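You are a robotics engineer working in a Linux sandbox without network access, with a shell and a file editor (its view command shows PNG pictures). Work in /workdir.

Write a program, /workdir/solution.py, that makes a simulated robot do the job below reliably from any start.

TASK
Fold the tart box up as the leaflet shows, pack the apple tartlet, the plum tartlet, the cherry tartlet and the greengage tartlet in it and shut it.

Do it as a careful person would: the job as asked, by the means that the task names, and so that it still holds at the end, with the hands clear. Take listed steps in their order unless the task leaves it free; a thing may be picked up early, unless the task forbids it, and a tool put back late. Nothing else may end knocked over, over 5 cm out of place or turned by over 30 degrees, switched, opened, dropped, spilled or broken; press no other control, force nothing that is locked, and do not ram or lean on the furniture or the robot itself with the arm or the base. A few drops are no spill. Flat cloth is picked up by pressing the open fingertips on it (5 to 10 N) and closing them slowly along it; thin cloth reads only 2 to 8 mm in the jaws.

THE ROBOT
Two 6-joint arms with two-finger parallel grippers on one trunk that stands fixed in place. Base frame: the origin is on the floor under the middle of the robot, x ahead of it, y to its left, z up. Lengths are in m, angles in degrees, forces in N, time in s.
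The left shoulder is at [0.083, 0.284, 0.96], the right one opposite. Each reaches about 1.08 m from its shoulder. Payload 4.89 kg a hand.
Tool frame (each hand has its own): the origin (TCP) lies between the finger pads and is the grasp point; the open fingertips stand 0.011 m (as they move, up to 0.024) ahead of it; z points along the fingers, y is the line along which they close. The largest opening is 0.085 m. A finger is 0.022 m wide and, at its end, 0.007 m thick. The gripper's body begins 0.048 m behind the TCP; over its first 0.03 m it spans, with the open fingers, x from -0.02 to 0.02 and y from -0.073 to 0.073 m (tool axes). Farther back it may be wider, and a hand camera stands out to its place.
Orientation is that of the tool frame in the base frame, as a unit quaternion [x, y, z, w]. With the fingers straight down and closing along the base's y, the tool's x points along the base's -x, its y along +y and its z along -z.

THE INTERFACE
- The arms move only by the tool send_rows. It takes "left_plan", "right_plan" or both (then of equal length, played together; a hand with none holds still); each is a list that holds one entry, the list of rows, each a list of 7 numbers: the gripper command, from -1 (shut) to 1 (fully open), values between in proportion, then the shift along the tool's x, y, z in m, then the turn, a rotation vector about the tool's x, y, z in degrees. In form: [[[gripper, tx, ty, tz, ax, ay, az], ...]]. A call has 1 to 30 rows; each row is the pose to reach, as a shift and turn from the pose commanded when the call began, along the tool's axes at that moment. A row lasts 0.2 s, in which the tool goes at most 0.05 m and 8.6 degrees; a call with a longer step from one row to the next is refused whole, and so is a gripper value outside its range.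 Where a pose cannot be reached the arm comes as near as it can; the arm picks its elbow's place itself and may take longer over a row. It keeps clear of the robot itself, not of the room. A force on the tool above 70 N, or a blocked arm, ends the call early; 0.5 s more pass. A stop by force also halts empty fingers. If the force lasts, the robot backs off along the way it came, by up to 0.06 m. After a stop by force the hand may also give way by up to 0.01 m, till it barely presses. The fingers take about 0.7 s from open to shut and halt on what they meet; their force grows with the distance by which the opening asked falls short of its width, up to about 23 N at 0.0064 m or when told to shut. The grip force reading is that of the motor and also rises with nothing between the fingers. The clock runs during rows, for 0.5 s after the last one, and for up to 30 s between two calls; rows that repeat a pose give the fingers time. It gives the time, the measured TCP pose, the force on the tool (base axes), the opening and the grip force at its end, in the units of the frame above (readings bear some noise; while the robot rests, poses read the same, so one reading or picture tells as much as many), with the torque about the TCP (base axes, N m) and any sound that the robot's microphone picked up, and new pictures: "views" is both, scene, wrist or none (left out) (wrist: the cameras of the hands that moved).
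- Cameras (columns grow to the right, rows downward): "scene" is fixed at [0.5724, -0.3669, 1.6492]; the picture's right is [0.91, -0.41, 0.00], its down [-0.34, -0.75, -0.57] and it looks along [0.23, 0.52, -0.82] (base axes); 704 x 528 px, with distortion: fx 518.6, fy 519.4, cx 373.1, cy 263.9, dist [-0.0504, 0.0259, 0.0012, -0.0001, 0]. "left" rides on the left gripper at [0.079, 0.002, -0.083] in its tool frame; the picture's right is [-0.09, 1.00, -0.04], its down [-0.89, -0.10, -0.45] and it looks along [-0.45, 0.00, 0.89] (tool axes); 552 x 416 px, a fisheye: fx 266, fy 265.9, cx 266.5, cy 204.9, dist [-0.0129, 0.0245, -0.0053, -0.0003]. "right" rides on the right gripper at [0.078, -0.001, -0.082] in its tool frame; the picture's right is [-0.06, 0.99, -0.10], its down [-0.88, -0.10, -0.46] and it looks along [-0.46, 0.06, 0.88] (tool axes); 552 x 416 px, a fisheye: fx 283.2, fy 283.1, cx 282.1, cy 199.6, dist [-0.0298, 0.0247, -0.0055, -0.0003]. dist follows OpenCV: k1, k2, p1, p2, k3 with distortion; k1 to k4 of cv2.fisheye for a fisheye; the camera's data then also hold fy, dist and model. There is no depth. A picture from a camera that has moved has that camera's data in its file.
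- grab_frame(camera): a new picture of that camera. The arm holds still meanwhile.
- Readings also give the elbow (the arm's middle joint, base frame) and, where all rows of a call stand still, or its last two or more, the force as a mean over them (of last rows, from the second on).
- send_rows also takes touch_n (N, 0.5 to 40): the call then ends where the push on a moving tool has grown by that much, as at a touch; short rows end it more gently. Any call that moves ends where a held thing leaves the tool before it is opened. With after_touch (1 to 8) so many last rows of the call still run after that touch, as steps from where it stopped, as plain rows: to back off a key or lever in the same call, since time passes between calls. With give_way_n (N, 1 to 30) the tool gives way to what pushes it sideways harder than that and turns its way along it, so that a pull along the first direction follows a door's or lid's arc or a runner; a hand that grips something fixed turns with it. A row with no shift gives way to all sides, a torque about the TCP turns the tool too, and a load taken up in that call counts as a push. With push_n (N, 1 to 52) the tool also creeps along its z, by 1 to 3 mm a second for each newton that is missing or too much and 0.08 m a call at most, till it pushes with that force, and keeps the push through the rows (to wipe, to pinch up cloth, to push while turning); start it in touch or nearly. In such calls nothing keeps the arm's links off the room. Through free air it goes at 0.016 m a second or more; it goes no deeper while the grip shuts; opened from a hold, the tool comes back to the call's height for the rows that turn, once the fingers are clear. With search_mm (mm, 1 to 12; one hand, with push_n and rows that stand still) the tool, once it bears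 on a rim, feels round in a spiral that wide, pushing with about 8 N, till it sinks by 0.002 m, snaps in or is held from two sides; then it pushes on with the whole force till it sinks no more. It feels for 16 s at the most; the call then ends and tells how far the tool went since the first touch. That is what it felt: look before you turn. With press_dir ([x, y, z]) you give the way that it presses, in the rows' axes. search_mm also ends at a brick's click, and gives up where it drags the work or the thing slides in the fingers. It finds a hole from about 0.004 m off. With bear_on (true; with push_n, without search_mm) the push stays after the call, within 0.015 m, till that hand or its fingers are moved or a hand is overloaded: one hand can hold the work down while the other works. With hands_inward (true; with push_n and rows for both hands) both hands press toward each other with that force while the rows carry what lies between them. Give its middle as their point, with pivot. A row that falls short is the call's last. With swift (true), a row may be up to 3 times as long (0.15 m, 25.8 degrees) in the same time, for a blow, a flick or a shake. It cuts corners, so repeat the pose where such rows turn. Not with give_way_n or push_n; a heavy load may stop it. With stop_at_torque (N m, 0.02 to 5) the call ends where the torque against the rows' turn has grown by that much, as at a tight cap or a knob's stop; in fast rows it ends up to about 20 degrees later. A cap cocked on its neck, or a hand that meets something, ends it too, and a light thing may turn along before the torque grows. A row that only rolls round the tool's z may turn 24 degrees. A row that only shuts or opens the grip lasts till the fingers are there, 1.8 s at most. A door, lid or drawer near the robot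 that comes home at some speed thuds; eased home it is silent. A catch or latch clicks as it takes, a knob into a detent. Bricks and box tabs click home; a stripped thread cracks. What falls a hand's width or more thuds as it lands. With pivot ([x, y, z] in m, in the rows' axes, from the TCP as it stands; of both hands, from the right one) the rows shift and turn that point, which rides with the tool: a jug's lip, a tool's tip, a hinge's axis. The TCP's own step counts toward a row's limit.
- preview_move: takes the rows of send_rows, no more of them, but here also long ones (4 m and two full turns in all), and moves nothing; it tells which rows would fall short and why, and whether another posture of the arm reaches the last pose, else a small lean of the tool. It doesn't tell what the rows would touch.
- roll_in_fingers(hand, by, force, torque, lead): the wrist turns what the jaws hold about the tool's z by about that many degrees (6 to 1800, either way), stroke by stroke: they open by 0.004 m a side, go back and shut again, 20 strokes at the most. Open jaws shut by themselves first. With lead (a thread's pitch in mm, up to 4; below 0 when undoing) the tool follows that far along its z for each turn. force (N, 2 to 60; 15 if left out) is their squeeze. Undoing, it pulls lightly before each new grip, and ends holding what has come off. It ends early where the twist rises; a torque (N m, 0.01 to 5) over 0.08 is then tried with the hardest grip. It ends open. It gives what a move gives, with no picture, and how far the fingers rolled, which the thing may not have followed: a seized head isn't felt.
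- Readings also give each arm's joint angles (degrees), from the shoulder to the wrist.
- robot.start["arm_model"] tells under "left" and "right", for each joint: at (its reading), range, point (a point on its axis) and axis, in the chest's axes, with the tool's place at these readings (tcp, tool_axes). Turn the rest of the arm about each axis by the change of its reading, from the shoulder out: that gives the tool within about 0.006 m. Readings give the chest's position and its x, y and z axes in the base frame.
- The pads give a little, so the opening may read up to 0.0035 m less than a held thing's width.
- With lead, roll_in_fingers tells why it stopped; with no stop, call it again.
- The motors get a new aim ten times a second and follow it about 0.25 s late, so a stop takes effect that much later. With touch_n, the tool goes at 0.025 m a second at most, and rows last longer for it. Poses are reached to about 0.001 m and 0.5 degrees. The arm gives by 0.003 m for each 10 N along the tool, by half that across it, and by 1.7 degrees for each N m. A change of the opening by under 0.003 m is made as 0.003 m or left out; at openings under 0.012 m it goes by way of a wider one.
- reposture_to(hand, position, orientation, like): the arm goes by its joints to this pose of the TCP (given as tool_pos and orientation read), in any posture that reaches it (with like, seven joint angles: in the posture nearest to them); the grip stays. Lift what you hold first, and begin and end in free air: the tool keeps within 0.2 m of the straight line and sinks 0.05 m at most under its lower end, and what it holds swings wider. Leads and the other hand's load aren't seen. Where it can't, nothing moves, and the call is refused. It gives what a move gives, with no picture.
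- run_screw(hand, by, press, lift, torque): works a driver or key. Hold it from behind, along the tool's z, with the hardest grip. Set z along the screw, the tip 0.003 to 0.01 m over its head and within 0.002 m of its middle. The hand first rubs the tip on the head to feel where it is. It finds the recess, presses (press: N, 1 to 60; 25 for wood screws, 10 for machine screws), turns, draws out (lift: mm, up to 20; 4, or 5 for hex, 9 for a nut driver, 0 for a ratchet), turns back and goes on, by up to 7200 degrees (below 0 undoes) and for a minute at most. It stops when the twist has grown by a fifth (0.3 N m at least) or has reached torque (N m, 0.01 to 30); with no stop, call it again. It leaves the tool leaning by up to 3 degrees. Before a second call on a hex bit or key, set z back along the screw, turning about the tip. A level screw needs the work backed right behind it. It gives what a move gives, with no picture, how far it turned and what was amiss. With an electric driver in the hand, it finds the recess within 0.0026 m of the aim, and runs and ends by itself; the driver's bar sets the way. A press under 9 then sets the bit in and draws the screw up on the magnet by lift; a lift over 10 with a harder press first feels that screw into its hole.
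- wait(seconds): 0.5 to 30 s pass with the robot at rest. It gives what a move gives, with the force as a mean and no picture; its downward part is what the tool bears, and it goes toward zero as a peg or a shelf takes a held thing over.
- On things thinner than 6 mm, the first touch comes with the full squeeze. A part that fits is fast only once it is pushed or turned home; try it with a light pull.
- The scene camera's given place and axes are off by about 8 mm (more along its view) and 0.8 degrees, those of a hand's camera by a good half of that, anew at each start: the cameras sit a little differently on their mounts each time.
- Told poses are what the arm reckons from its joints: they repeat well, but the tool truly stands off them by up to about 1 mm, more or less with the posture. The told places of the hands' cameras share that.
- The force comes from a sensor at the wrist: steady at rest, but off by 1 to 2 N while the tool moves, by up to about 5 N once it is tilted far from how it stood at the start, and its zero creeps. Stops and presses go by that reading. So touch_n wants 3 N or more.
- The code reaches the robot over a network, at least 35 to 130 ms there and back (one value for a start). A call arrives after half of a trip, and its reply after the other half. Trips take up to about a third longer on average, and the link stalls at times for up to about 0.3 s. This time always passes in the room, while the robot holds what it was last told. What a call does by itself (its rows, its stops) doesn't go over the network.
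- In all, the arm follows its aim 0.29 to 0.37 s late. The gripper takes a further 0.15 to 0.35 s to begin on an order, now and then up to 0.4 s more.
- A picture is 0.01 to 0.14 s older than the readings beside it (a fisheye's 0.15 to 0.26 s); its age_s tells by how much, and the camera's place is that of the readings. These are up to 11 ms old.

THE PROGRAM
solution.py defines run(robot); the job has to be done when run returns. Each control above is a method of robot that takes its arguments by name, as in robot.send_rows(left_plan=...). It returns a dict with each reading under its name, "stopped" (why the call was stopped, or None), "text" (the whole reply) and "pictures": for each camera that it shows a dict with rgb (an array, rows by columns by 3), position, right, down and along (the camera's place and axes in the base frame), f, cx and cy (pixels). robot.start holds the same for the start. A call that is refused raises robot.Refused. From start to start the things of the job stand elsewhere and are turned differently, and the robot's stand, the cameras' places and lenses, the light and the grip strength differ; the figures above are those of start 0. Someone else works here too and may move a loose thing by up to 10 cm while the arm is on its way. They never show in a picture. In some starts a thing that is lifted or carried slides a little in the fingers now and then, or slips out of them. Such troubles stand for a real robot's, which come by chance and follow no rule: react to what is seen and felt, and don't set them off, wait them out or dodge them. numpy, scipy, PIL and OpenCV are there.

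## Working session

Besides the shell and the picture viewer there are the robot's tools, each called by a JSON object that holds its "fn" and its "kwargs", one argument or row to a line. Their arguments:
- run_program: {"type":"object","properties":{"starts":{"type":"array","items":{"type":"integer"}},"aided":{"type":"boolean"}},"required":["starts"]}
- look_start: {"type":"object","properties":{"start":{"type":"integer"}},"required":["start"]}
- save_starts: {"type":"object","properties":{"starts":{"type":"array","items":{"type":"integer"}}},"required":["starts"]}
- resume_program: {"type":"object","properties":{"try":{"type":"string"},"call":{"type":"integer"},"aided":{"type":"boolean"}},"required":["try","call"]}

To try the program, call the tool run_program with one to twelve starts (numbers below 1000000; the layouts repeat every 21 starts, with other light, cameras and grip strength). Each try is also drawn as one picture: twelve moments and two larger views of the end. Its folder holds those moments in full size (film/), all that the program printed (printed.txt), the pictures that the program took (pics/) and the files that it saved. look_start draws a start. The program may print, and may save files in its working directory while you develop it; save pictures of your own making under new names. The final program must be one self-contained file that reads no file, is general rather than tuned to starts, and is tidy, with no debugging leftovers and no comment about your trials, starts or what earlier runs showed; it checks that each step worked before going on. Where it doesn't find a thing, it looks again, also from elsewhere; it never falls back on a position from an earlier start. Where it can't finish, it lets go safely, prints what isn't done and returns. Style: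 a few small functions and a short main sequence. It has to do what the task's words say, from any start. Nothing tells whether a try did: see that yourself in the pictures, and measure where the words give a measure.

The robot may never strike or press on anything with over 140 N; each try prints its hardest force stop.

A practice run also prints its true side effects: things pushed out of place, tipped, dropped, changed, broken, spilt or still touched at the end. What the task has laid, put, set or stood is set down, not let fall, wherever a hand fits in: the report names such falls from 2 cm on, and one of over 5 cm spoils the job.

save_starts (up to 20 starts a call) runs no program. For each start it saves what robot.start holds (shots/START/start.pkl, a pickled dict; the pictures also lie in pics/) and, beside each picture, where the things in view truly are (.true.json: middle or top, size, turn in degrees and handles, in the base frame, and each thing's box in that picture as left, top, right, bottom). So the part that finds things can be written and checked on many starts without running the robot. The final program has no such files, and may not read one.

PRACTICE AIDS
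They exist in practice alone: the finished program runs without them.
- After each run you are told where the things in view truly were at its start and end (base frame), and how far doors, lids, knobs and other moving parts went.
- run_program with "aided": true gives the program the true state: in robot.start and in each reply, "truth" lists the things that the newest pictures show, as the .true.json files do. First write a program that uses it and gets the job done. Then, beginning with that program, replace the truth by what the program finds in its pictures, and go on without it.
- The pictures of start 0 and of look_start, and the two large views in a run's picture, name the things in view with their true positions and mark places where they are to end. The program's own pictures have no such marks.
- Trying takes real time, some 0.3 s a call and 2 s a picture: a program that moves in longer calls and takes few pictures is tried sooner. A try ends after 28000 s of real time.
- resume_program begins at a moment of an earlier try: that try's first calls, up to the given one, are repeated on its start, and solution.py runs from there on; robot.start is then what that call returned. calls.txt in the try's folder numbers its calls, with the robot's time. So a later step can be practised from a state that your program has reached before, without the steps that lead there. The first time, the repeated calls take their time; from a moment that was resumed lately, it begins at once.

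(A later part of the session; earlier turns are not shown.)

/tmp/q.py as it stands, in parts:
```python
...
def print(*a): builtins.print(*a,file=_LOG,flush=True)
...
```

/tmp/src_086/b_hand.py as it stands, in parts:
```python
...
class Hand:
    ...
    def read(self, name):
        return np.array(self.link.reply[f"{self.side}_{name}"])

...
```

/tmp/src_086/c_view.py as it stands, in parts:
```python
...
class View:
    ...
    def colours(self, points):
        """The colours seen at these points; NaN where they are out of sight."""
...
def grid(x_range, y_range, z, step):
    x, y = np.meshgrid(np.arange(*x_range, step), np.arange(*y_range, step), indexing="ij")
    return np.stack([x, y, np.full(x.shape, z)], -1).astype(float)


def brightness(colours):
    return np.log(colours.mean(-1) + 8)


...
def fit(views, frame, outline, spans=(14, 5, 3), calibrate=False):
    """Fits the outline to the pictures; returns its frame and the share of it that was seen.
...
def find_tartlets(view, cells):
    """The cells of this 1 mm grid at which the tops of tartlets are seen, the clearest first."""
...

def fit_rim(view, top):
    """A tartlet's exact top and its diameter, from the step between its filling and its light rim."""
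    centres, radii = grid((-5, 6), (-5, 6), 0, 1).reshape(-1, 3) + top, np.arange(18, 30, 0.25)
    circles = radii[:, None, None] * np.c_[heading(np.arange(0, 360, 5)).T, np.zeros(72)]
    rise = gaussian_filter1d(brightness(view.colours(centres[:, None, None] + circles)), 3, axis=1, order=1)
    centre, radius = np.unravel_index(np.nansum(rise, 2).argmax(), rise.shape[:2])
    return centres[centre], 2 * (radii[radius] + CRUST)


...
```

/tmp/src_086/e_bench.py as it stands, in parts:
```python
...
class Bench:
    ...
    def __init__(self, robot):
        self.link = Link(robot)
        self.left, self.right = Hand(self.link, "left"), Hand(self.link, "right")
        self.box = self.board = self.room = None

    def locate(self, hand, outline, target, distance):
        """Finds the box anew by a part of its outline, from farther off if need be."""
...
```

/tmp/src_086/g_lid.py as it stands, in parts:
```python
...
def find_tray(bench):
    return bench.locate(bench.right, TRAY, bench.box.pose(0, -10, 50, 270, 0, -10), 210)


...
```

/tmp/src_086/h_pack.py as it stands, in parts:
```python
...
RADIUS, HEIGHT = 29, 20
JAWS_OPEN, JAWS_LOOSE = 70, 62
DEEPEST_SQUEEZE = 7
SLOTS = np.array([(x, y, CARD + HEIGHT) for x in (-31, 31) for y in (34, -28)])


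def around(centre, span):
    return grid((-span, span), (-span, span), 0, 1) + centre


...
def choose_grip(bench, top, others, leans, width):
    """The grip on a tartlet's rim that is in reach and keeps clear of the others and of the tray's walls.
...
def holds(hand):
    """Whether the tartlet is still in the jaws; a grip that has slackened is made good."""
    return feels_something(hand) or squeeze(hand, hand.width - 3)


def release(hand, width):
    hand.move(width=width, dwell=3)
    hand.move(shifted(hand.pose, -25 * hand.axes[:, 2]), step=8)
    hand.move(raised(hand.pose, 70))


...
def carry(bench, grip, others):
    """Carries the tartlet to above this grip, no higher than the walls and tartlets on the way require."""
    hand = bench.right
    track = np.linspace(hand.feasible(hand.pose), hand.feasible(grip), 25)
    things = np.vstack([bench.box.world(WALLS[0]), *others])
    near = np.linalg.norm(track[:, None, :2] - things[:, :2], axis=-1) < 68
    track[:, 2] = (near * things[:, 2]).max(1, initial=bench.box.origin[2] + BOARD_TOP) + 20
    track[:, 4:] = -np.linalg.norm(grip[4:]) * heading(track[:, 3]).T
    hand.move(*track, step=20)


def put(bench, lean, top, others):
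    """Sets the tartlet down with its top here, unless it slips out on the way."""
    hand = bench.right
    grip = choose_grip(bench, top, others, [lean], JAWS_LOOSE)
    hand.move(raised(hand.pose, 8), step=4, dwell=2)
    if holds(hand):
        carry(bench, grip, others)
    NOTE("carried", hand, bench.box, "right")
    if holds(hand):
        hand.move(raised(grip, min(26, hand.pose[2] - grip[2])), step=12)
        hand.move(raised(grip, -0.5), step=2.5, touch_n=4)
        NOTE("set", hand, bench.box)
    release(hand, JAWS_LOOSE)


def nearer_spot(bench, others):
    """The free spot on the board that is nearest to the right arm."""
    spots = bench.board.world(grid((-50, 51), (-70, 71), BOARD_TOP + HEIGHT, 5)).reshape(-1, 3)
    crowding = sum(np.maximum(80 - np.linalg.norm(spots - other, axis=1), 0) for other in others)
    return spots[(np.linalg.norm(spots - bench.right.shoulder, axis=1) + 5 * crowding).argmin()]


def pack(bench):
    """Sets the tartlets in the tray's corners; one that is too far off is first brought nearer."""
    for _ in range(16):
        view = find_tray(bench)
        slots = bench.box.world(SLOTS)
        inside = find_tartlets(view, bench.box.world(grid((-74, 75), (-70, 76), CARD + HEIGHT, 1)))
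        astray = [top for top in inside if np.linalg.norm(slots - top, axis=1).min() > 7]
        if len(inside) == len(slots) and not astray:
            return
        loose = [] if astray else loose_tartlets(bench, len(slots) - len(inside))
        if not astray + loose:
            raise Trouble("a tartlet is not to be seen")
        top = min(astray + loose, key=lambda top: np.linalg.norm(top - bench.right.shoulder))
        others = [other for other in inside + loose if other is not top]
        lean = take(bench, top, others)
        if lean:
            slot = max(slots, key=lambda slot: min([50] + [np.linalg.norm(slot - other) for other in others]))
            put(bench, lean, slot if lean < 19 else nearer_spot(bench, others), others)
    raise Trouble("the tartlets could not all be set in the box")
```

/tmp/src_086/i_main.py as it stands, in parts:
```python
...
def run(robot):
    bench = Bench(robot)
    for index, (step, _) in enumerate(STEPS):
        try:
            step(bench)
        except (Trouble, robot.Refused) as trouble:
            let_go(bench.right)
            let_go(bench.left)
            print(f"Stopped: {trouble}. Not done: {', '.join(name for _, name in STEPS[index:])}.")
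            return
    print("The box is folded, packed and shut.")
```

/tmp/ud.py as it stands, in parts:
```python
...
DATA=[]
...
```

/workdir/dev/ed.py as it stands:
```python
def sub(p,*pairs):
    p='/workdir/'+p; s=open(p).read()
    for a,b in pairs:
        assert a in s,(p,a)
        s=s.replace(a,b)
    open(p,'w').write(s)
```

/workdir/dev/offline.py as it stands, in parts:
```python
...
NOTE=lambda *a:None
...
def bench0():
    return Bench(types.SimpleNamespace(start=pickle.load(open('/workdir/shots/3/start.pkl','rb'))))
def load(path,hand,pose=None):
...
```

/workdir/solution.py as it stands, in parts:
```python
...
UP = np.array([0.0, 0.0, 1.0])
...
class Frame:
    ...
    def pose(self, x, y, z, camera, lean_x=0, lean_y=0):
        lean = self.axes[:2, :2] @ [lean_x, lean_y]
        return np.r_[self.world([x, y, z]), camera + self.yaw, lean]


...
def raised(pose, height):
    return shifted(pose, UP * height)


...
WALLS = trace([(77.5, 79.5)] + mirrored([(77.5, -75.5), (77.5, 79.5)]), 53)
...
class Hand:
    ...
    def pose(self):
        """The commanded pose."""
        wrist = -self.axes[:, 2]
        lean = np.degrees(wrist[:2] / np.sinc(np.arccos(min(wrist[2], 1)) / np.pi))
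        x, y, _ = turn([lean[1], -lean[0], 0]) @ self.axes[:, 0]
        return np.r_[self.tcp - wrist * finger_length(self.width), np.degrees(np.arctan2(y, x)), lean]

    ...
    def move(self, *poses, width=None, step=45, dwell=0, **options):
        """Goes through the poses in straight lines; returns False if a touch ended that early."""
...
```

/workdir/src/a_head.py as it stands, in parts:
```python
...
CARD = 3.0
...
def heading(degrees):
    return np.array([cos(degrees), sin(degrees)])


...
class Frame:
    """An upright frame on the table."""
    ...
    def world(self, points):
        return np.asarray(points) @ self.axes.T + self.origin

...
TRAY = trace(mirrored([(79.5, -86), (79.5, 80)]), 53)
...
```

{"fn": "resume_program", "kwargs": {
  "try": "086_start112",
  "call": 240,
  "aided": true
}}

```text
start 112: the program ran to its end; ended at 639 s after 2 calls; force stops 0; side effects: cherry tartlet is still touched; picture: runs/088_start112/film.png
truly, at the start (base frame, m): tart box middle [0.757, 0.136, 0.75], turned 30.0 degrees; apple tartlet middle [0.98, -0.234, 0.771], turned 63.0 degrees; tart box inside top [0.756, 0.137, 0.751], turned 30.0 degrees; plum tartlet middle [0.997, -0.337, 0.771], turned 178.0 degrees; cherry tartlet middle [0.879, -0.252, 0.771], turned 62.0 degrees; greengage tartlet middle [0.879, -0.333, 0.771], turned -138.0 degrees; tart box left back ear middle [0.612, 0.179, 0.75], turned to 0.0 degrees (shut 90.0, open 0.0); tart box left side middle [0.666, 0.084, 0.75], turned to -0.0 degrees (shut 90.0, open 0.0); tart box left lid wing middle [0.567, 0.278, 0.75], turned to 0.0 degrees (shut 90.0, open 0.0); tart box back wall middle [0.703, 0.231, 0.75], turned to -0.0 degrees (shut 90.0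, open 0.0); tart box lid middle [0.651, 0.322, 0.75], turned to -0.0 degrees (shut 90.0, open 0.0); tart box left front ear middle [0.72, -0.012, 0.75], turned to -0.0 degrees (shut 90.0, open 0.0); tart box lid flap middle [0.602, 0.409, 0.75], turned to 0.0 degrees (shut 90.0, open 0.0); tart box front wall middle [0.811, 0.04, 0.75], turned to -0.0 degrees (shut 90.0, open 0.0); tart box right back ear middle [0.794, 0.282, 0.75], turned to 0.0 degrees (shut 90.0, open 0.0); tart box right lid wing middle [0.731, 0.371, 0.75], turned to 0.0 degrees (shut 90.0, open 0.0)
truly, at the end (base frame, m): tart box middle [0.726, 0.078, 0.75], turned 1.0 degrees; apple tartlet middle [0.98, -0.234, 0.771], turned 63.0 degrees; tart box inside top [0.726, 0.08, 0.751], turned 1.0 degrees; plum tartlet middle [0.997, -0.337, 0.771], turned 178.0 degrees; cherry tartlet middle [0.483, 0.16, 0.867], turned 137.0 degrees; greengage tartlet middle [0.693, 0.112, 0.762], turned 178.0 degrees; tart box lid flap middle [0.722, 0.334, 0.883], turned to 68.0 degrees (shut 90.0, open 0.0); tart box left lid wing middle [0.648, 0.262, 0.839], turned to 88.7 degrees (shut 90.0, open 0.0); tart box left side middle [0.647, 0.077, 0.775], turned to 89.7 degrees (shut 90.0, open 0.0); tart box left back ear middle [0.674, 0.16, 0.775], turned to 85.1 degrees (shut 90.0, open 0.0); tart box lid middle [0.723, 0.272, 0.82], turned to -0.3 degrees (shut 90.0, open 0.0); tart box right lid wing middle [0.798, 0.265, 0.839], turned to 88.6 degrees (shut 90.0, open 0.0); tart box back wall middle [0.724, 0.184, 0.764], turned to 33.0 degrees (shut 90.0, open 0.0); tart box wall top middle [0.728, -0.003, 0.8], turned to 92.5 degrees (shut 90.0, open 0.0); tart box right back ear middle [0.775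, 0.162, 0.775], turned to 85.5 degrees (shut 90.0, open 0.0); tart box inner wall middle [0.727, 0.001, 0.775], turned to 86.6 degrees (shut 90.0, open 0.0)
truly, parts that move: tart box left back ear turns from 90 (shut) to 0 (open) degrees: 0 at the start, 0 to 85.1 on the way, 85.1 at the end; tart box left side turns from 90 (shut) to 0 (open) degrees: -0 at the start, -0 to 89.7 on the way, 89.7 at the end; tart box left lid wing turns from 90 (shut) to 0 (open) degrees: 0 at the start, 0 to 88.7 on the way, 88.7 at the end; tart box back wall turns from 90 (shut) to 0 (open) degrees: -0 at the start, -0 to 33 on the way, 33 at the end; tart box lid turns from 90 (shut) to 0 (open) degrees: -0 at the start, -0.3 to -0 on the way, -0.3 at the end; tart box left front ear turns from 90 (shut) to 0 (open) degrees: -0 at the start, -0 to -0 on the way, -0 at the end; tart box lid flap turns from 90 (shut) to 0 (open) degrees: 0 at the start, 0 to 68 on the way, 68 at the end; tart box front wall turns from 90 (shut) to 0 (open) degrees: -0 at the start, -0 to 89.5 on the way, 89.5 at the end
None [0.4847, 0.1637, 0.8829] 0.0532 0.6 [-0.5, 0.1, -0.3]
[('tart box', [0.726, 0.078, 0.75], 0), ('cherry tartlet', [0.483, 0.16, 0.868], 0)]
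[('tart box', [0.726, 0.078, 0.75], 0), ('cherry tartlet', [0.483, 0.16, 0.868], 0)]
```

```bash
cd /workdir && cp /tmp/final_086.py solution.py; ls -d runs/08[7-9]*; ls runs/08[78]*/pics
```

```text
runs/087_start112
runs/088_start112
runs/087_start112/pics:
282_right.json
282_right.png
283_scene.json
283_scene.png

runs/088_start112/pics:
284_right.json
284_right.png
285_scene.json
285_scene.png
```

```bash
cd /workdir && sed -n '1,/^print(len(DATA))/p' /tmp/tr2.py > /tmp/ud.py && cat >> /tmp/ud.py <<'E'
def feats(v,top):
    l=brightness(v.colours(around(top,14)))
    c=np.log(v.colours(around(top,14))+20)
    return np.nanstd(l), np.nanstd(l-gaussian_filter(l,3)), np.nanstd(c[...,0]), np.nanstd(c[...,:2],axis=(0,1)).max()
G=grid((-74, 75), (-70, 76), CARD + HEIGHT, 1); F=[]; last={}
for d,v,B,t in DATA: last[d]=(v,B)
for d,(v,B) in last.items():
    f,_=fit([v],B,TRAY); F+=[feats(v,t) for t in find_tartlets(v,f.world(G))]
print(len(F),np.percentile(F,[0,2,10,50],axis=0).round(3))
b=bench0()
for n in (334,361,362,389,391,398):
    v=load(f'runs/086_start112/pics/{n}_right.png',b.right)
    print(n,[np.round(feats(v,t),3).tolist() for t in find_tartlets(v,Frame(704,166,748.5,0).world(G))][-1:])
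E
python /tmp/ud.py
```

```text
225
100 [[0.068 0.049 0.012 0.075]
 [0.085 0.06  0.058 0.078]
 [0.098 0.068 0.063 0.09 ]
 [0.178 0.14  0.117 0.205]]
334 [[0.08900000154972076, 0.0430000014603138, 0.05999999865889549, 0.09300000220537186]]
361 [[0.09000000357627869, 0.0430000014603138, 0.06199999898672104, 0.09399999678134918]]
362 [[0.09300000220537186, 0.0430000014603138, 0.06400000303983688, 0.09799999743700027]]
389 [[0.09200000017881393, 0.041999999433755875, 0.06199999898672104, 0.09700000286102295]]
391 [[0.0949999988079071, 0.041999999433755875, 0.06400000303983688, 0.0989999994635582]]
398 [[0.08799999952316284, 0.041999999433755875, 0.05900000035762787, 0.09200000017881393]]
```

```bash
cd /workdir && python - <<'E'
s=open('/tmp/ud.py').read()
a,b=s.index('def feats'),s.index('G=grid')
s=s[:a]+'''def feats(v,top):
    circles=np.arange(14,20)[:,None,None]*np.c_[heading(np.arange(0,360,5)).T,np.zeros(72)]
    l=brightness(v.colours(top+circles))
    e=np.abs(np.diff(l,axis=1))
    return [float(x) for x in (e.mean(),e.mean(1).max(),np.median(e,1).max())]
'''+s[b:]
open('/tmp/ud.py','w').write(s)
E
python /tmp/ud.py
```

```text
225
100 [[0.072 0.081 0.068]
 [0.076 0.083 0.069]
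 [0.09  0.106 0.092]
 [0.129 0.16  0.143]]
334 [[0.023, 0.024, 0.022]]
361 [[0.023, 0.026, 0.023]]
362 [[0.023, 0.025, 0.022]]
389 [[0.023, 0.026, 0.023]]
391 [[0.023, 0.026, 0.023]]
398 [[0.022, 0.024, 0.022]]
```

```bash
cd /workdir && python - <<'E'
exec(open('/workdir/dev/ed.py').read())
sub('src/c_view.py',('''def fit_rim(view, top):''','''def circles(radii):
    return radii[:, None, None] * np.c_[heading(np.arange(0, 360, 5)).T, np.zeros(72)]


def shows_fruit(view, top):
    """Whether the tartlet shows its ring of fruit rather than its smooth underside."""
    return np.nanmean(np.abs(np.diff(brightness(view.colours(top + circles(np.arange(14, 20))))))) > 0.04


def fit_rim(view, top):'''),
('''    circles = radii[:, None, None] * np.c_[heading(np.arange(0, 360, 5)).T, np.zeros(72)]
    rise''','''    rise'''),('centres[:, None, None] + circles))','centres[:, None, None] + circles(radii)))'))
s=open('src/h_pack.py').read()
a,b=s.index('def put('),s.index('def nearer_spot')
s=s[:a]+'''def put(bench, lean, top, others):
    """Sets the tartlet down with its top here or, if something is in the way, back where it stood."""
    hand = bench.right
    for grip in (choose_grip(bench, top, others, [lean], JAWS_LOOSE), hand.pose):
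        hand.move(raised(hand.pose, 8), step=4, dwell=2)
        if holds(hand):
            carry(bench, grip, others)
        NOTE("carried", hand, bench.box, "right")
        if not holds(hand):
            break
        hand.move(raised(grip, -0.5), step=2.7, touch_n=4)
        NOTE("set", hand, bench.box)
        if hand.pose[2] < grip[2] + SLIDE + 4:
            break
    release(hand, JAWS_LOOSE)


'''+s[b:]
open('src/h_pack.py','w').write(s)
sub('src/h_pack.py',('DEEPEST_SQUEEZE = 7\n','DEEPEST_SQUEEZE = 7\nSLIDE = 12  # how far a tartlet can slide down in the jaws and still hang there\n'),
('np.vstack([bench.box.world(WALLS[0]), *others])','np.vstack([bench.box.world(WALLS[0]) + SLIDE * UP, *others])'),
('''        if len(inside) == len(slots) and not astray:
''','''        if len(inside) == len(slots) and not astray:
            bench.all_upright = all(shows_fruit(view, top) for top in inside)
'''))
sub('src/e_bench.py',('self.box = self.board = self.room = None','self.box = self.board = self.room = self.all_upright = None'))
sub('src/i_main.py',('''    print("The box is folded, packed and shut.")
''','''    print("The box is folded, packed and shut.")
    if not bench.all_upright:
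        print("Not done: a tartlet has turned over and lies upside down in it.")
'''))
sub('src/g_lid.py',('''    return bench.locate(bench.right, TRAY, bench.box.pose(0, -10, 50, 270, 0, -10), 210)
''','''    """Finds the tray by its rim, and looks again from right above if it has moved."""
    for _ in range(3):
        box = bench.box
        view = bench.locate(bench.right, TRAY, box.pose(0, -10, 50, 270, 0, -10), 210)
        if np.linalg.norm(bench.box.origin - box.origin) < 15:
            break
    return view
'''))
E
python /tmp/d6.py && python dev/final.py && cp solution.py /tmp/final_089.py && rm -rf /tmp/src_089 && cp -r src /tmp/src_089 && diff /tmp/final_086.py solution.py | grep -c '^[<>]'; python -m pyflakes solution.py 2>&1 | head -3
```

```text
0.1 0.565685424949238 -1.5 1.5 0.2109892463684082
1278 lines; longest 120
46
python3.13: No module named pyflakes
```

{"fn": "run_program", "kwargs": {
  "starts": [112,113,114,115,116,117,118,119,120,121,122,123]
}}

```text
start 112: the program ran to its end; ended at 849 s after 314 calls; force stops 0; side effects: none; picture: runs/089_start112/film.png
truly, at the start (base frame, m): tart box middle [0.757, 0.136, 0.75], turned 30.0 degrees; apple tartlet middle [0.98, -0.234, 0.771], turned 63.0 degrees; tart box inside top [0.756, 0.137, 0.751], turned 30.0 degrees; plum tartlet middle [0.997, -0.337, 0.771], turned 178.0 degrees; cherry tartlet middle [0.879, -0.252, 0.771], turned 62.0 degrees; greengage tartlet middle [0.879, -0.333, 0.771], turned -138.0 degrees; tart box left back ear middle [0.612, 0.179, 0.75], turned to 0.0 degrees (shut 90.0, open 0.0); tart box left side middle [0.666, 0.084, 0.75], turned to -0.0 degrees (shut 90.0, open 0.0); tart box left lid wing middle [0.567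, 0.278, 0.75], turned to 0.0 degrees (shut 90.0, open 0.0); tart box back wall middle [0.703, 0.231, 0.75], turned to -0.0 degrees (shut 90.0, open 0.0); tart box lid middle [0.651, 0.322, 0.75], turned to -0.0 degrees (shut 90.0, open 0.0); tart box left front ear middle [0.72, -0.012, 0.75], turned to -0.0 degrees (shut 90.0, open 0.0); tart box lid flap middle [0.602, 0.409, 0.75], turned to 0.0 degrees (shut 90.0, open 0.0); tart box front wall middle [0.811, 0.04, 0.75], turned to -0.0 degrees (shut 90.0, open 0.0); tart box right back ear middle [0.794, 0.282, 0.75], turned to 0.0 degrees (shut 90.0, open 0.0); tart box right lid wing middle [0.731, 0.371, 0.75], turned to 0.0 degrees (shut 90.0, open 0.0)
truly, at the end (base frame, m): tart box middle [0.728, 0.076, 0.75], turned 1.0 degrees; apple tartlet middle [0.759, 0.11, 0.762], turned 45.0 degrees; tart box inside top [0.728, 0.078, 0.751], turned 1.0 degrees; plum tartlet middle [0.759, 0.044, 0.762], turned 79.0 degrees; tart box lid middle [0.728, 0.083, 0.797], turned to 94.7 degrees (shut 90.0, open 0.0); tart box wall top middle [0.729, -0.005, 0.8], turned to 92.4 degrees (shut 90.0, open 0.0); tart box inner wall middle [0.729, -0.001, 0.775], turned to 86.8 degrees (shut 90.0, open 0.0); tart box right lid wing middle [0.803, 0.082, 0.777], turned to 88.8 degrees (shut 90.0, open 0.0); tart box lid flap middle [0.729, 0.004, 0.773], turned to 85.0 degrees (shut 90.0, open 0.0); tart box front wall middle [0.729, -0.008, 0.775], turned to 89.5 degrees (shut 90.0, open 0.0); tart box right side middle [0.807, 0.078, 0.775], turned to 89.7 degrees (shut 90.0, open 0.0); tart box left front ear middle [0.679, -0.005, 0.775], turned to 89.6 degrees (shut 90.0, open 0.0); tart box left lid wing middle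 [0.653, 0.08, 0.777], turned to 89.6 degrees (shut 90.0, open 0.0); tart box left side middle [0.649, 0.075, 0.775], turned to 89.7 degrees (shut 90.0, open 0.0); tart box right back ear middle [0.777, 0.158, 0.775], turned to 89.5 degrees (shut 90.0, open 0.0); tart box back wall middle [0.727, 0.162, 0.775], turned to 87.7 degrees (shut 90.0, open 0.0)
truly, parts that move: tart box left back ear turns from 90 (shut) to 0 (open) degrees: 0 at the start, -44.8 to 146.3 on the way, 89.5 at the end; tart box left side turns from 90 (shut) to 0 (open) degrees: -0 at the start, -0 to 150.9 on the way, 89.7 at the end; tart box left lid wing turns from 90 (shut) to 0 (open) degrees: 0 at the start, 0 to 152.9 on the way, 89.6 at the end; tart box back wall turns from 90 (shut) to 0 (open) degrees: -0 at the start, -0.1 to 90.5 on the way, 87.7 at the end; tart box lid turns from 90 (shut) to 0 (open) degrees: -0 at the start, -0.5 to 94.7 on the way, 94.7 at the end; tart box left front ear turns from 90 (shut) to 0 (open) degrees: -0 at the start, -44.9 to 143.2 on the way, 89.6 at the end; tart box lid flap turns from 90 (shut) to 0 (open) degrees: 0 at the start, 0 to 117.1 on the way, 85 at the end; tart box front wall turns from 90 (shut) to 0 (open) degrees: -0 at the start, -0 to 90.5 on the way, 89.5 at the end
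The box is folded, packed and shut.

start 113: the program ran to its end; ended at 931 s after 370 calls; force stops 0; side effects: none; picture: runs/089_start113/film.png
truly, at the start (base frame, m): tart box middle [0.815, 0.09, 0.734], turned 34.0 degrees; apple tartlet middle [0.9, -0.33, 0.755], turned -69.0 degrees; tart box inside top [0.814, 0.092, 0.736], turned 34.0 degrees; plum tartlet middle [0.881, -0.164, 0.755], turned -128.0 degrees; cherry tartlet middle [0.956, -0.212, 0.755], turned -158.0 degrees; greengage tartlet middle [0.835, -0.28, 0.755], turned -172.0 degrees; tart box left back ear middle [0.667, 0.123, 0.734], turned to 0.0 degrees (shut 90.0, open 0.0); tart box left lid wing middle [0.616, 0.219, 0.734], turned to 0.0 degrees (shut 90.0, open 0.0); tart box left side middle [0.727, 0.032, 0.734], turned to 0.0 degrees (shut 90.0, open 0.0); tart box back wall middle [0.754, 0.182, 0.734], turned to -0.0 degrees (shut 90.0, open 0.0); tart box lid middle [0.696, 0.269, 0.734], turned to -0.0 degrees (shut 90.0, open 0.0); tart box lid flap middle [0.641, 0.352, 0.734], turned to 0.0 degrees (shut 90.0, open 0.0); tart box left front ear middle [0.789, -0.059, 0.734], turned to -0.0 degrees (shut 90.0, open 0.0); pastry board middle [0.893, -0.247, 0.739], turned -28.0 degrees; tart box right lid wing middle [0.773, 0.323, 0.734], turned to 0.0 degrees (shut 90.0, open 0.0); tart box right back ear middle [0.841, 0.239, 0.734], turned to 0.0 degrees (shut 90.0, open 0.0)
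truly, at the end (base frame, m): tart box middle [0.759, 0.047, 0.734], turned -6.0 degrees; tart box inside top [0.759, 0.049, 0.736], turned -6.0 degrees; plum tartlet middle [0.792, 0.078, 0.746], turned 94.0 degrees; cherry tartlet middle [0.786, 0.017, 0.746], turned 60.0 degrees; tart box lid middle [0.759, 0.053, 0.782], turned to 92.8 degrees (shut 90.0, open 0.0); tart box wall top middle [0.751, -0.033, 0.785], turned to 92.4 degrees (shut 90.0, open 0.0); tart box inner wall middle [0.751, -0.029, 0.76], turned to 86.8 degrees (shut 90.0, open 0.0); tart box right lid wing middle [0.834, 0.043, 0.762], turned to 88.0 degrees (shut 90.0, open 0.0); tart box lid flap middle [0.751, -0.026, 0.758], turned to 87.3 degrees (shut 90.0, open 0.0); tart box front wall middle [0.75, -0.036, 0.76], turned to 89.5 degrees (shut 90.0, open 0.0); tart box right side middle [0.837, 0.04, 0.76], turned to 89.5 degrees (shut 90.0, open 0.0); tart box left front ear middle [0.701, -0.028, 0.76], turned to 89.6 degrees (shut 90.0, open 0.0); tart box left lid wing middle [0.684, 0.058, 0.762], turned to 88.2 degrees (shut 90.0, open 0.0); tart box left side middle [0.68, 0.055, 0.76], turned to 89.7 degrees (shut 90.0, open 0.0); tart box back wall middle [0.767, 0.131, 0.76], turned to 89.6 degrees (shut 90.0, open 0.0); tart box right back ear middle [0.817, 0.123, 0.76], turned to 89.6 degrees (shut 90.0, open 0.0)
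truly, parts that move: tart box left back ear turns from 90 (shut) to 0 (open) degrees: 0 at the start, -38 to 148.4 on the way, 89.6 at the end; tart box left lid wing turns from 90 (shut) to 0 (open) degrees: 0 at the start, -1.2 to 150.6 on the way, 88.2 at the end; tart box left side turns from 90 (shut) to 0 (open) degrees: 0 at the start, 0 to 149.2 on the way, 89.7 at the end; tart box back wall turns from 90 (shut) to 0 (open) degrees: -0 at the start, -0.1 to 90.5 on the way, 89.6 at the end; tart box lid turns from 90 (shut) to 0 (open) degrees: -0 at the start, -0.5 to 92.8 on the way, 92.8 at the end; tart box lid flap turns from 90 (shut) to 0 (open) degrees: 0 at the start, 0 to 118.3 on the way, 87.3 at the end; tart box left front ear turns from 90 (shut) to 0 (open) degrees: -0 at the start, -38.1 to 145.3 on the way, 89.6 at the end; tart box right lid wing turns from 90 (shut) to 0 (open) degrees: 0 at the start, 0 to 150.1 on the way, 88 at the end
The box is folded, packed and shut.

start 114: the program ran to its end; ended at 864 s after 337 calls; force stops 0; side effects: none; picture: runs/089_start114/film.png
truly, at the start (base frame, m): tart box middle [0.763, 0.236, 0.732], turned -26.0 degrees; apple tartlet middle [0.897, -0.068, 0.753], turned 58.0 degrees; tart box inside top [0.764, 0.237, 0.734], turned -26.0 degrees; plum tartlet middle [0.822, -0.16, 0.753], turned 54.0 degrees; cherry tartlet middle [0.864, -0.228, 0.753], turned -172.0 degrees; greengage tartlet middle [0.938, -0.139, 0.753], turned -103.0 degrees; tart box left front ear middle [0.621, 0.182, 0.732], turned to -0.0 degrees (shut 90.0, open 0.0); tart box left side middle [0.669, 0.281, 0.732], turned to -0.0 degrees (shut 90.0, open 0.0); tart box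 front wall middle [0.716, 0.137, 0.732], turned to -0.0 degrees (shut 90.0, open 0.0); tart box wall top middle [0.703, 0.111, 0.732], turned to -0.0 degrees (shut 90.0, open 0.0); tart box left back ear middle [0.716, 0.379, 0.732], turned to 0.0 degrees (shut 90.0, open 0.0); tart box inner wall middle [0.691, 0.085, 0.732], turned to 0.0 degrees (shut 90.0, open 0.0); tart box back wall middle [0.811, 0.335, 0.732], turned to -0.0 degrees (shut 90.0, open 0.0); tart box right front ear middle [0.81, 0.091, 0.732], turned to -0.0 degrees (shut 90.0, open 0.0); tart box right side middle [0.857, 0.191, 0.732], turned to -0.0 degrees (shut 90.0, open 0.0); tart box left lid wing middle [0.772, 0.473, 0.732], turned to 0.0 degrees (shut 90.0, open 0.0)
truly, at the end (base frame, m): tart box middle [0.752, 0.11, 0.732], turned 2.0 degrees; tart box inside top [0.751, 0.112, 0.734], turned 2.0 degrees; tart box lid middle [0.751, 0.115, 0.78], turned to 91.8 degrees (shut 90.0, open 0.0); tart box wall top middle [0.754, 0.029, 0.783], turned to 89.8 degrees (shut 90.0, open 0.0); tart box inner wall middle [0.754, 0.033, 0.758], turned to 89.4 degrees (shut 90.0, open 0.0); tart box lid flap middle [0.754, 0.037, 0.756], turned to 88.4 degrees (shut 90.0, open 0.0); tart box right lid wing middle [0.826, 0.115, 0.761], turned to 88.4 degrees (shut 90.0, open 0.0); tart box front wall middle [0.754, 0.026, 0.758], turned to 89.4 degrees (shut 90.0, open 0.0); tart box right side middle [0.831, 0.113, 0.758], turned to 89.5 degrees (shut 90.0, open 0.0); tart box left front ear middle [0.704, 0.028, 0.758], turned to 89.6 degrees (shut 90.0, open 0.0); tart box left lid wing middle [0.676, 0.11, 0.761], turned to 88.6 degrees (shut 90.0, open 0.0); tart box left side middle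 [0.672, 0.108, 0.758], turned to 89.5 degrees (shut 90.0, open 0.0); tart box back wall middle [0.749, 0.194, 0.758], turned to 90.3 degrees (shut 90.0, open 0.0); tart box right back ear middle [0.799, 0.193, 0.758], turned to 89.8 degrees (shut 90.0, open 0.0); tart box left back ear middle [0.698, 0.189, 0.758], turned to 89.8 degrees (shut 90.0, open 0.0); pastry board middle [0.882, -0.139, 0.737], turned -42.0 degrees
truly, parts that move: tart box left front ear turns from 90 (shut) to 0 (open) degrees: -0 at the start, -34.7 to 146.3 on the way, 89.6 at the end; tart box left side turns from 90 (shut) to 0 (open) degrees: -0 at the start, -0 to 148.4 on the way, 89.5 at the end; tart box front wall turns from 90 (shut) to 0 (open) degrees: -0 at the start, -0 to 90.6 on the way, 89.4 at the end; tart box wall top turns from 90 (shut) to 0 (open) degrees: -0 at the start, -0 to 91.1 on the way, 89.8 at the end; tart box left back ear turns from 90 (shut) to 0 (open) degrees: 0 at the start, -34.7 to 147 on the way, 89.8 at the end; tart box inner wall turns from 90 (shut) to 0 (open) degrees: 0 at the start, 0 to 127.7 on the way, 89.4 at the end; tart box back wall turns from 90 (shut) to 0 (open) degrees: -0 at the start, -0.2 to 90.5 on the way, 90.3 at the end; tart box right front ear turns from 90 (shut) to 0 (open) degrees: -0 at the start, -27.9 to 146.2 on the way, 89.6 at the end
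The box is folded, packed and shut.

start 115: the program ran to its end; ended at 893 s after 341 calls; force stops 0; side effects: none; picture: runs/089_start115/film.png
truly, at the start (base frame, m): tart box middle [0.746, 0.252, 0.741], turned 16.0 degrees; apple tartlet middle [0.808, -0.144, 0.761], turned 160.0 degrees; tart box inside top [0.746, 0.254, 0.742], turned 16.0 degrees; plum tartlet middle [0.889, -0.107, 0.761], turned -162.0 degrees; cherry tartlet middle [0.763, -0.068, 0.761], turned -20.0 degrees; greengage tartlet middle [0.831, -0.019, 0.761], turned 21.0 degrees; tart box left side middle [0.646, 0.223, 0.741], turned to 0.0 degrees (shut 90.0, open 0.0); tart box left back ear middle [0.615, 0.328, 0.741], turned to 0.0 degrees (shut 90.0, open 0.0); tart box back wall middle [0.715, 0.357, 0.741], turned to -0.0 degrees (shut 90.0, open 0.0); tart box left front ear middle [0.676, 0.117, 0.741], turned to -0.0 degrees (shut 90.0, open 0.0); tart box left lid wing middle [0.595, 0.435, 0.741], turned to 0.0 degrees (shut 90.0, open 0.0); tart box front wall middle [0.777, 0.147, 0.741], turned to -0.0 degrees (shut 90.0, open 0.0); tart box lid middle [0.686, 0.458, 0.741], turned to -0.0 degrees (shut 90.0, open 0.0); tart box wall top middle [0.785, 0.119, 0.741], turned to -0.0 degrees (shut 90.0, open 0.0); tart box right side middle [0.847, 0.281, 0.741], turned to -0.0 degrees (shut 90.0, open 0.0); tart box right back ear middle [0.816, 0.386, 0.741], turned to 0.0 degrees (shut 90.0, open 0.0)
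truly, at the end (base frame, m): tart box middle [0.733, 0.186, 0.741], turned 0.0 degrees; tart box inside top [0.733, 0.188, 0.742], turned 0.0 degrees; tart box lid middle [0.733, 0.191, 0.788], turned to 92.1 degrees (shut 90.0, open 0.0); tart box wall top middle [0.733, 0.105, 0.792], turned to 90.3 degrees (shut 90.0, open 0.0); tart box inner wall middle [0.733, 0.109, 0.767], turned to 88.9 degrees (shut 90.0, open 0.0); tart box lid flap middle [0.733, 0.112, 0.764], turned to 88.1 degrees (shut 90.0, open 0.0); tart box right lid wing middle [0.808, 0.189, 0.769], turned to 88.3 degrees (shut 90.0, open 0.0); tart box front wall middle [0.733, 0.102, 0.766], turned to 89.4 degrees (shut 90.0, open 0.0); tart box right side middle [0.812, 0.186, 0.766], turned to 89.5 degrees (shut 90.0, open 0.0); tart box left front ear middle [0.683, 0.105, 0.767], turned to 89.6 degrees (shut 90.0, open 0.0); tart box left lid wing middle [0.658, 0.188, 0.769], turned to 89.0 degrees (shut 90.0, open 0.0); tart box left side middle [0.653, 0.186, 0.766], turned to 89.5 degrees (shut 90.0, open 0.0); tart box right back ear middle [0.783, 0.267, 0.767], turned to 89.8 degrees (shut 90.0, open 0.0); tart box back wall middle [0.732, 0.27, 0.766], turned to 90.3 degrees (shut 90.0, open 0.0); tart box left back ear middle [0.681, 0.266, 0.767], turned to 89.8 degrees (shut 90.0, open 0.0); pastry board middle [0.824, -0.065, 0.745], turned 33.0 degrees
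truly, parts that move: tart box left side turns from 90 (shut) to 0 (open) degrees: 0 at the start, -1.4 to 148.9 on the way, 89.5 at the end; tart box left back ear turns from 90 (shut) to 0 (open) degrees: 0 at the start, -37.1 to 149.2 on the way, 89.8 at the end; tart box back wall turns from 90 (shut) to 0 (open) degrees: -0 at the start, -0.1 to 90.5 on the way, 90.3 at the end; tart box left front ear turns from 90 (shut) to 0 (open) degrees: -0 at the start, -37.1 to 144 on the way, 89.6 at the end; tart box left lid wing turns from 90 (shut) to 0 (open) degrees: 0 at the start, -2.1 to 151.8 on the way, 89 at the end; tart box front wall turns from 90 (shut) to 0 (open) degrees: -0 at the start, -0 to 90.6 on the way, 89.4 at the end; tart box lid turns from 90 (shut) to 0 (open) degrees: -0 at the start, -0.4 to 92.1 on the way, 92.1 at the end; tart box wall top turns from 90 (shut) to 0 (open) degrees: -0 at the start, -0 to 91.7 on the way, 90.3 at the end
The box is folded, packed and shut.

start 116: the program ran to its end; ended at 1164 s after 440 calls; force stops 0; side effects: plum tartlet broken; picture: runs/089_start116/film.png
truly, at the start (base frame, m): tart box middle [0.791, 0.231, 0.734], turned 173.0 degrees; apple tartlet middle [0.946, -0.165, 0.755], turned -161.0 degrees; tart box inside top [0.791, 0.229, 0.736], turned 173.0 degrees; plum tartlet middle [1.063, -0.243, 0.755], turned 142.0 degrees; cherry tartlet middle [1.013, -0.141, 0.755], turned -121.0 degrees; greengage tartlet middle [1.0, -0.286, 0.755], turned 115.0 degrees; tart box right side middle [0.687, 0.243, 0.734], turned to -0.0 degrees (shut 90.0, open 0.0); tart box right back ear middle [0.674, 0.134, 0.734], turned to 0.0 degrees (shut 90.0, open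 0.0); tart box right front ear middle [0.7, 0.352, 0.734], turned to -0.0 degrees (shut 90.0, open 0.0); tart box back wall middle [0.778, 0.122, 0.734], turned to -0.0 degrees (shut 90.0, open 0.0); tart box right lid wing middle [0.672, 0.026, 0.734], turned to 0.0 degrees (shut 90.0, open 0.0); tart box front wall middle [0.804, 0.34, 0.734], turned to -0.0 degrees (shut 90.0, open 0.0); tart box lid middle [0.766, 0.018, 0.734], turned to 0.0 degrees (shut 90.0, open 0.0); tart box wall top middle [0.807, 0.368, 0.734], turned to -0.0 degrees (shut 90.0, open 0.0); tart box left side middle [0.895, 0.218, 0.734], turned to -0.0 degrees (shut 90.0, open 0.0); tart box inner wall middle [0.811, 0.397, 0.734], turned to 0.0 degrees (shut 90.0, open 0.0)
truly, at the end (base frame, m): tart box middle [0.745, 0.004, 0.734], turned 1.0 degrees; apple tartlet middle [0.713, 0.037, 0.745], turned -86.0 degrees; tart box inside top [0.745, 0.006, 0.736], turned 1.0 degrees; tart box lid middle [0.745, 0.011, 0.785], turned to 92.4 degrees (shut 90.0, open 0.0); tart box wall top middle [0.747, -0.077, 0.785], turned to 92.4 degrees (shut 90.0, open 0.0); tart box lid flap middle [0.747, -0.069, 0.764], turned to 87.2 degrees (shut 90.0, open 0.0); tart box right lid wing middle [0.82, 0.01, 0.765], turned to 88.5 degrees (shut 90.0, open 0.0); tart box inner wall middle [0.747, -0.073, 0.76], turned to 86.8 degrees (shut 90.0, open 0.0); tart box front wall middle [0.747, -0.08, 0.76], turned to 89.5 degrees (shut 90.0, open 0.0); tart box right side middle [0.824, 0.006, 0.76], turned to 89.7 degrees (shut 90.0, open 0.0); tart box left lid wing middle [0.67, 0.006, 0.765], turned to 88.7 degrees (shut 90.0, open 0.0); tart box left front ear middle [0.697, -0.078, 0.76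], turned to 89.6 degrees (shut 90.0, open 0.0); tart box left side middle [0.666, 0.002, 0.76], turned to 89.7 degrees (shut 90.0, open 0.0); tart box right back ear middle [0.793, 0.086, 0.76], turned to 89.4 degrees (shut 90.0, open 0.0); tart box back wall middle [0.743, 0.089, 0.76], turned to 87.5 degrees (shut 90.0, open 0.0); tart box left back ear middle [0.692, 0.084, 0.76], turned to 89.4 degrees (shut 90.0, open 0.0)
truly, parts that move: tart box right side turns from 90 (shut) to 0 (open) degrees: -0 at the start, -0 to 145 on the way, 89.7 at the end; tart box right back ear turns from 90 (shut) to 0 (open) degrees: 0 at the start, -24.3 to 147 on the way, 89.4 at the end; tart box right front ear turns from 90 (shut) to 0 (open) degrees: -0 at the start, -24.3 to 144.8 on the way, 89.6 at the end; tart box back wall turns from 90 (shut) to 0 (open) degrees: -0 at the start, -3 to 90.5 on the way, 87.5 at the end; tart box right lid wing turns from 90 (shut) to 0 (open) degrees: 0 at the start, 0 to 151.2 on the way, 88.5 at the end; tart box front wall turns from 90 (shut) to 0 (open) degrees: -0 at the start, -0 to 90.5 on the way, 89.5 at the end; tart box lid turns from 90 (shut) to 0 (open) degrees: 0 at the start, -3.9 to 92.4 on the way, 92.4 at the end; tart box wall top turns from 90 (shut) to 0 (open) degrees: -0 at the start, -0 to 93.9 on the way, 92.4 at the end
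The box is folded, packed and shut.

start 117: the program ran to its end; ended at 964 s after 375 calls; force stops 0; side effects: none; picture: runs/089_start117/film.png
truly, at the start (base frame, m): tart box middle [0.726, 0.116, 0.741], turned -9.0 degrees; apple tartlet middle [1.059, -0.215, 0.762], turned 102.0 degrees; tart box inside top [0.726, 0.118, 0.742], turned -9.0 degrees; plum tartlet middle [1.018, -0.125, 0.762], turned -13.0 degrees; cherry tartlet middle [0.977, -0.26, 0.762], turned 120.0 degrees; greengage tartlet middle [0.927, -0.164, 0.762], turned 102.0 degrees; tart box left side middle [0.623, 0.133, 0.741], turned to -0.0 degrees (shut 90.0, open 0.0); tart box left back ear middle [0.64, 0.241, 0.741], turned to 0.0 degrees (shut 90.0, open 0.0); tart box back wall middle [0.743, 0.225, 0.741], turned to -0.0 degrees (shut 90.0, open 0.0); tart box left front ear middle [0.606, 0.024, 0.741], turned to -0.0 degrees (shut 90.0, open 0.0); tart box left lid wing middle [0.667, 0.346, 0.741], turned to 0.0 degrees (shut 90.0, open 0.0); tart box front wall middle [0.709, 0.008, 0.741], turned to -0.0 degrees (shut 90.0, open 0.0); tart box lid middle [0.76, 0.328, 0.741], turned to 0.0 degrees (shut 90.0, open 0.0); tart box wall top middle [0.704, -0.021, 0.741], turned to -0.0 degrees (shut 90.0, open 0.0); tart box right side middle [0.829, 0.1, 0.741], turned to -0.0 degrees (shut 90.0, open 0.0); tart box right back ear middle [0.846, 0.208, 0.741], turned to 0.0 degrees (shut 90.0, open 0.0)
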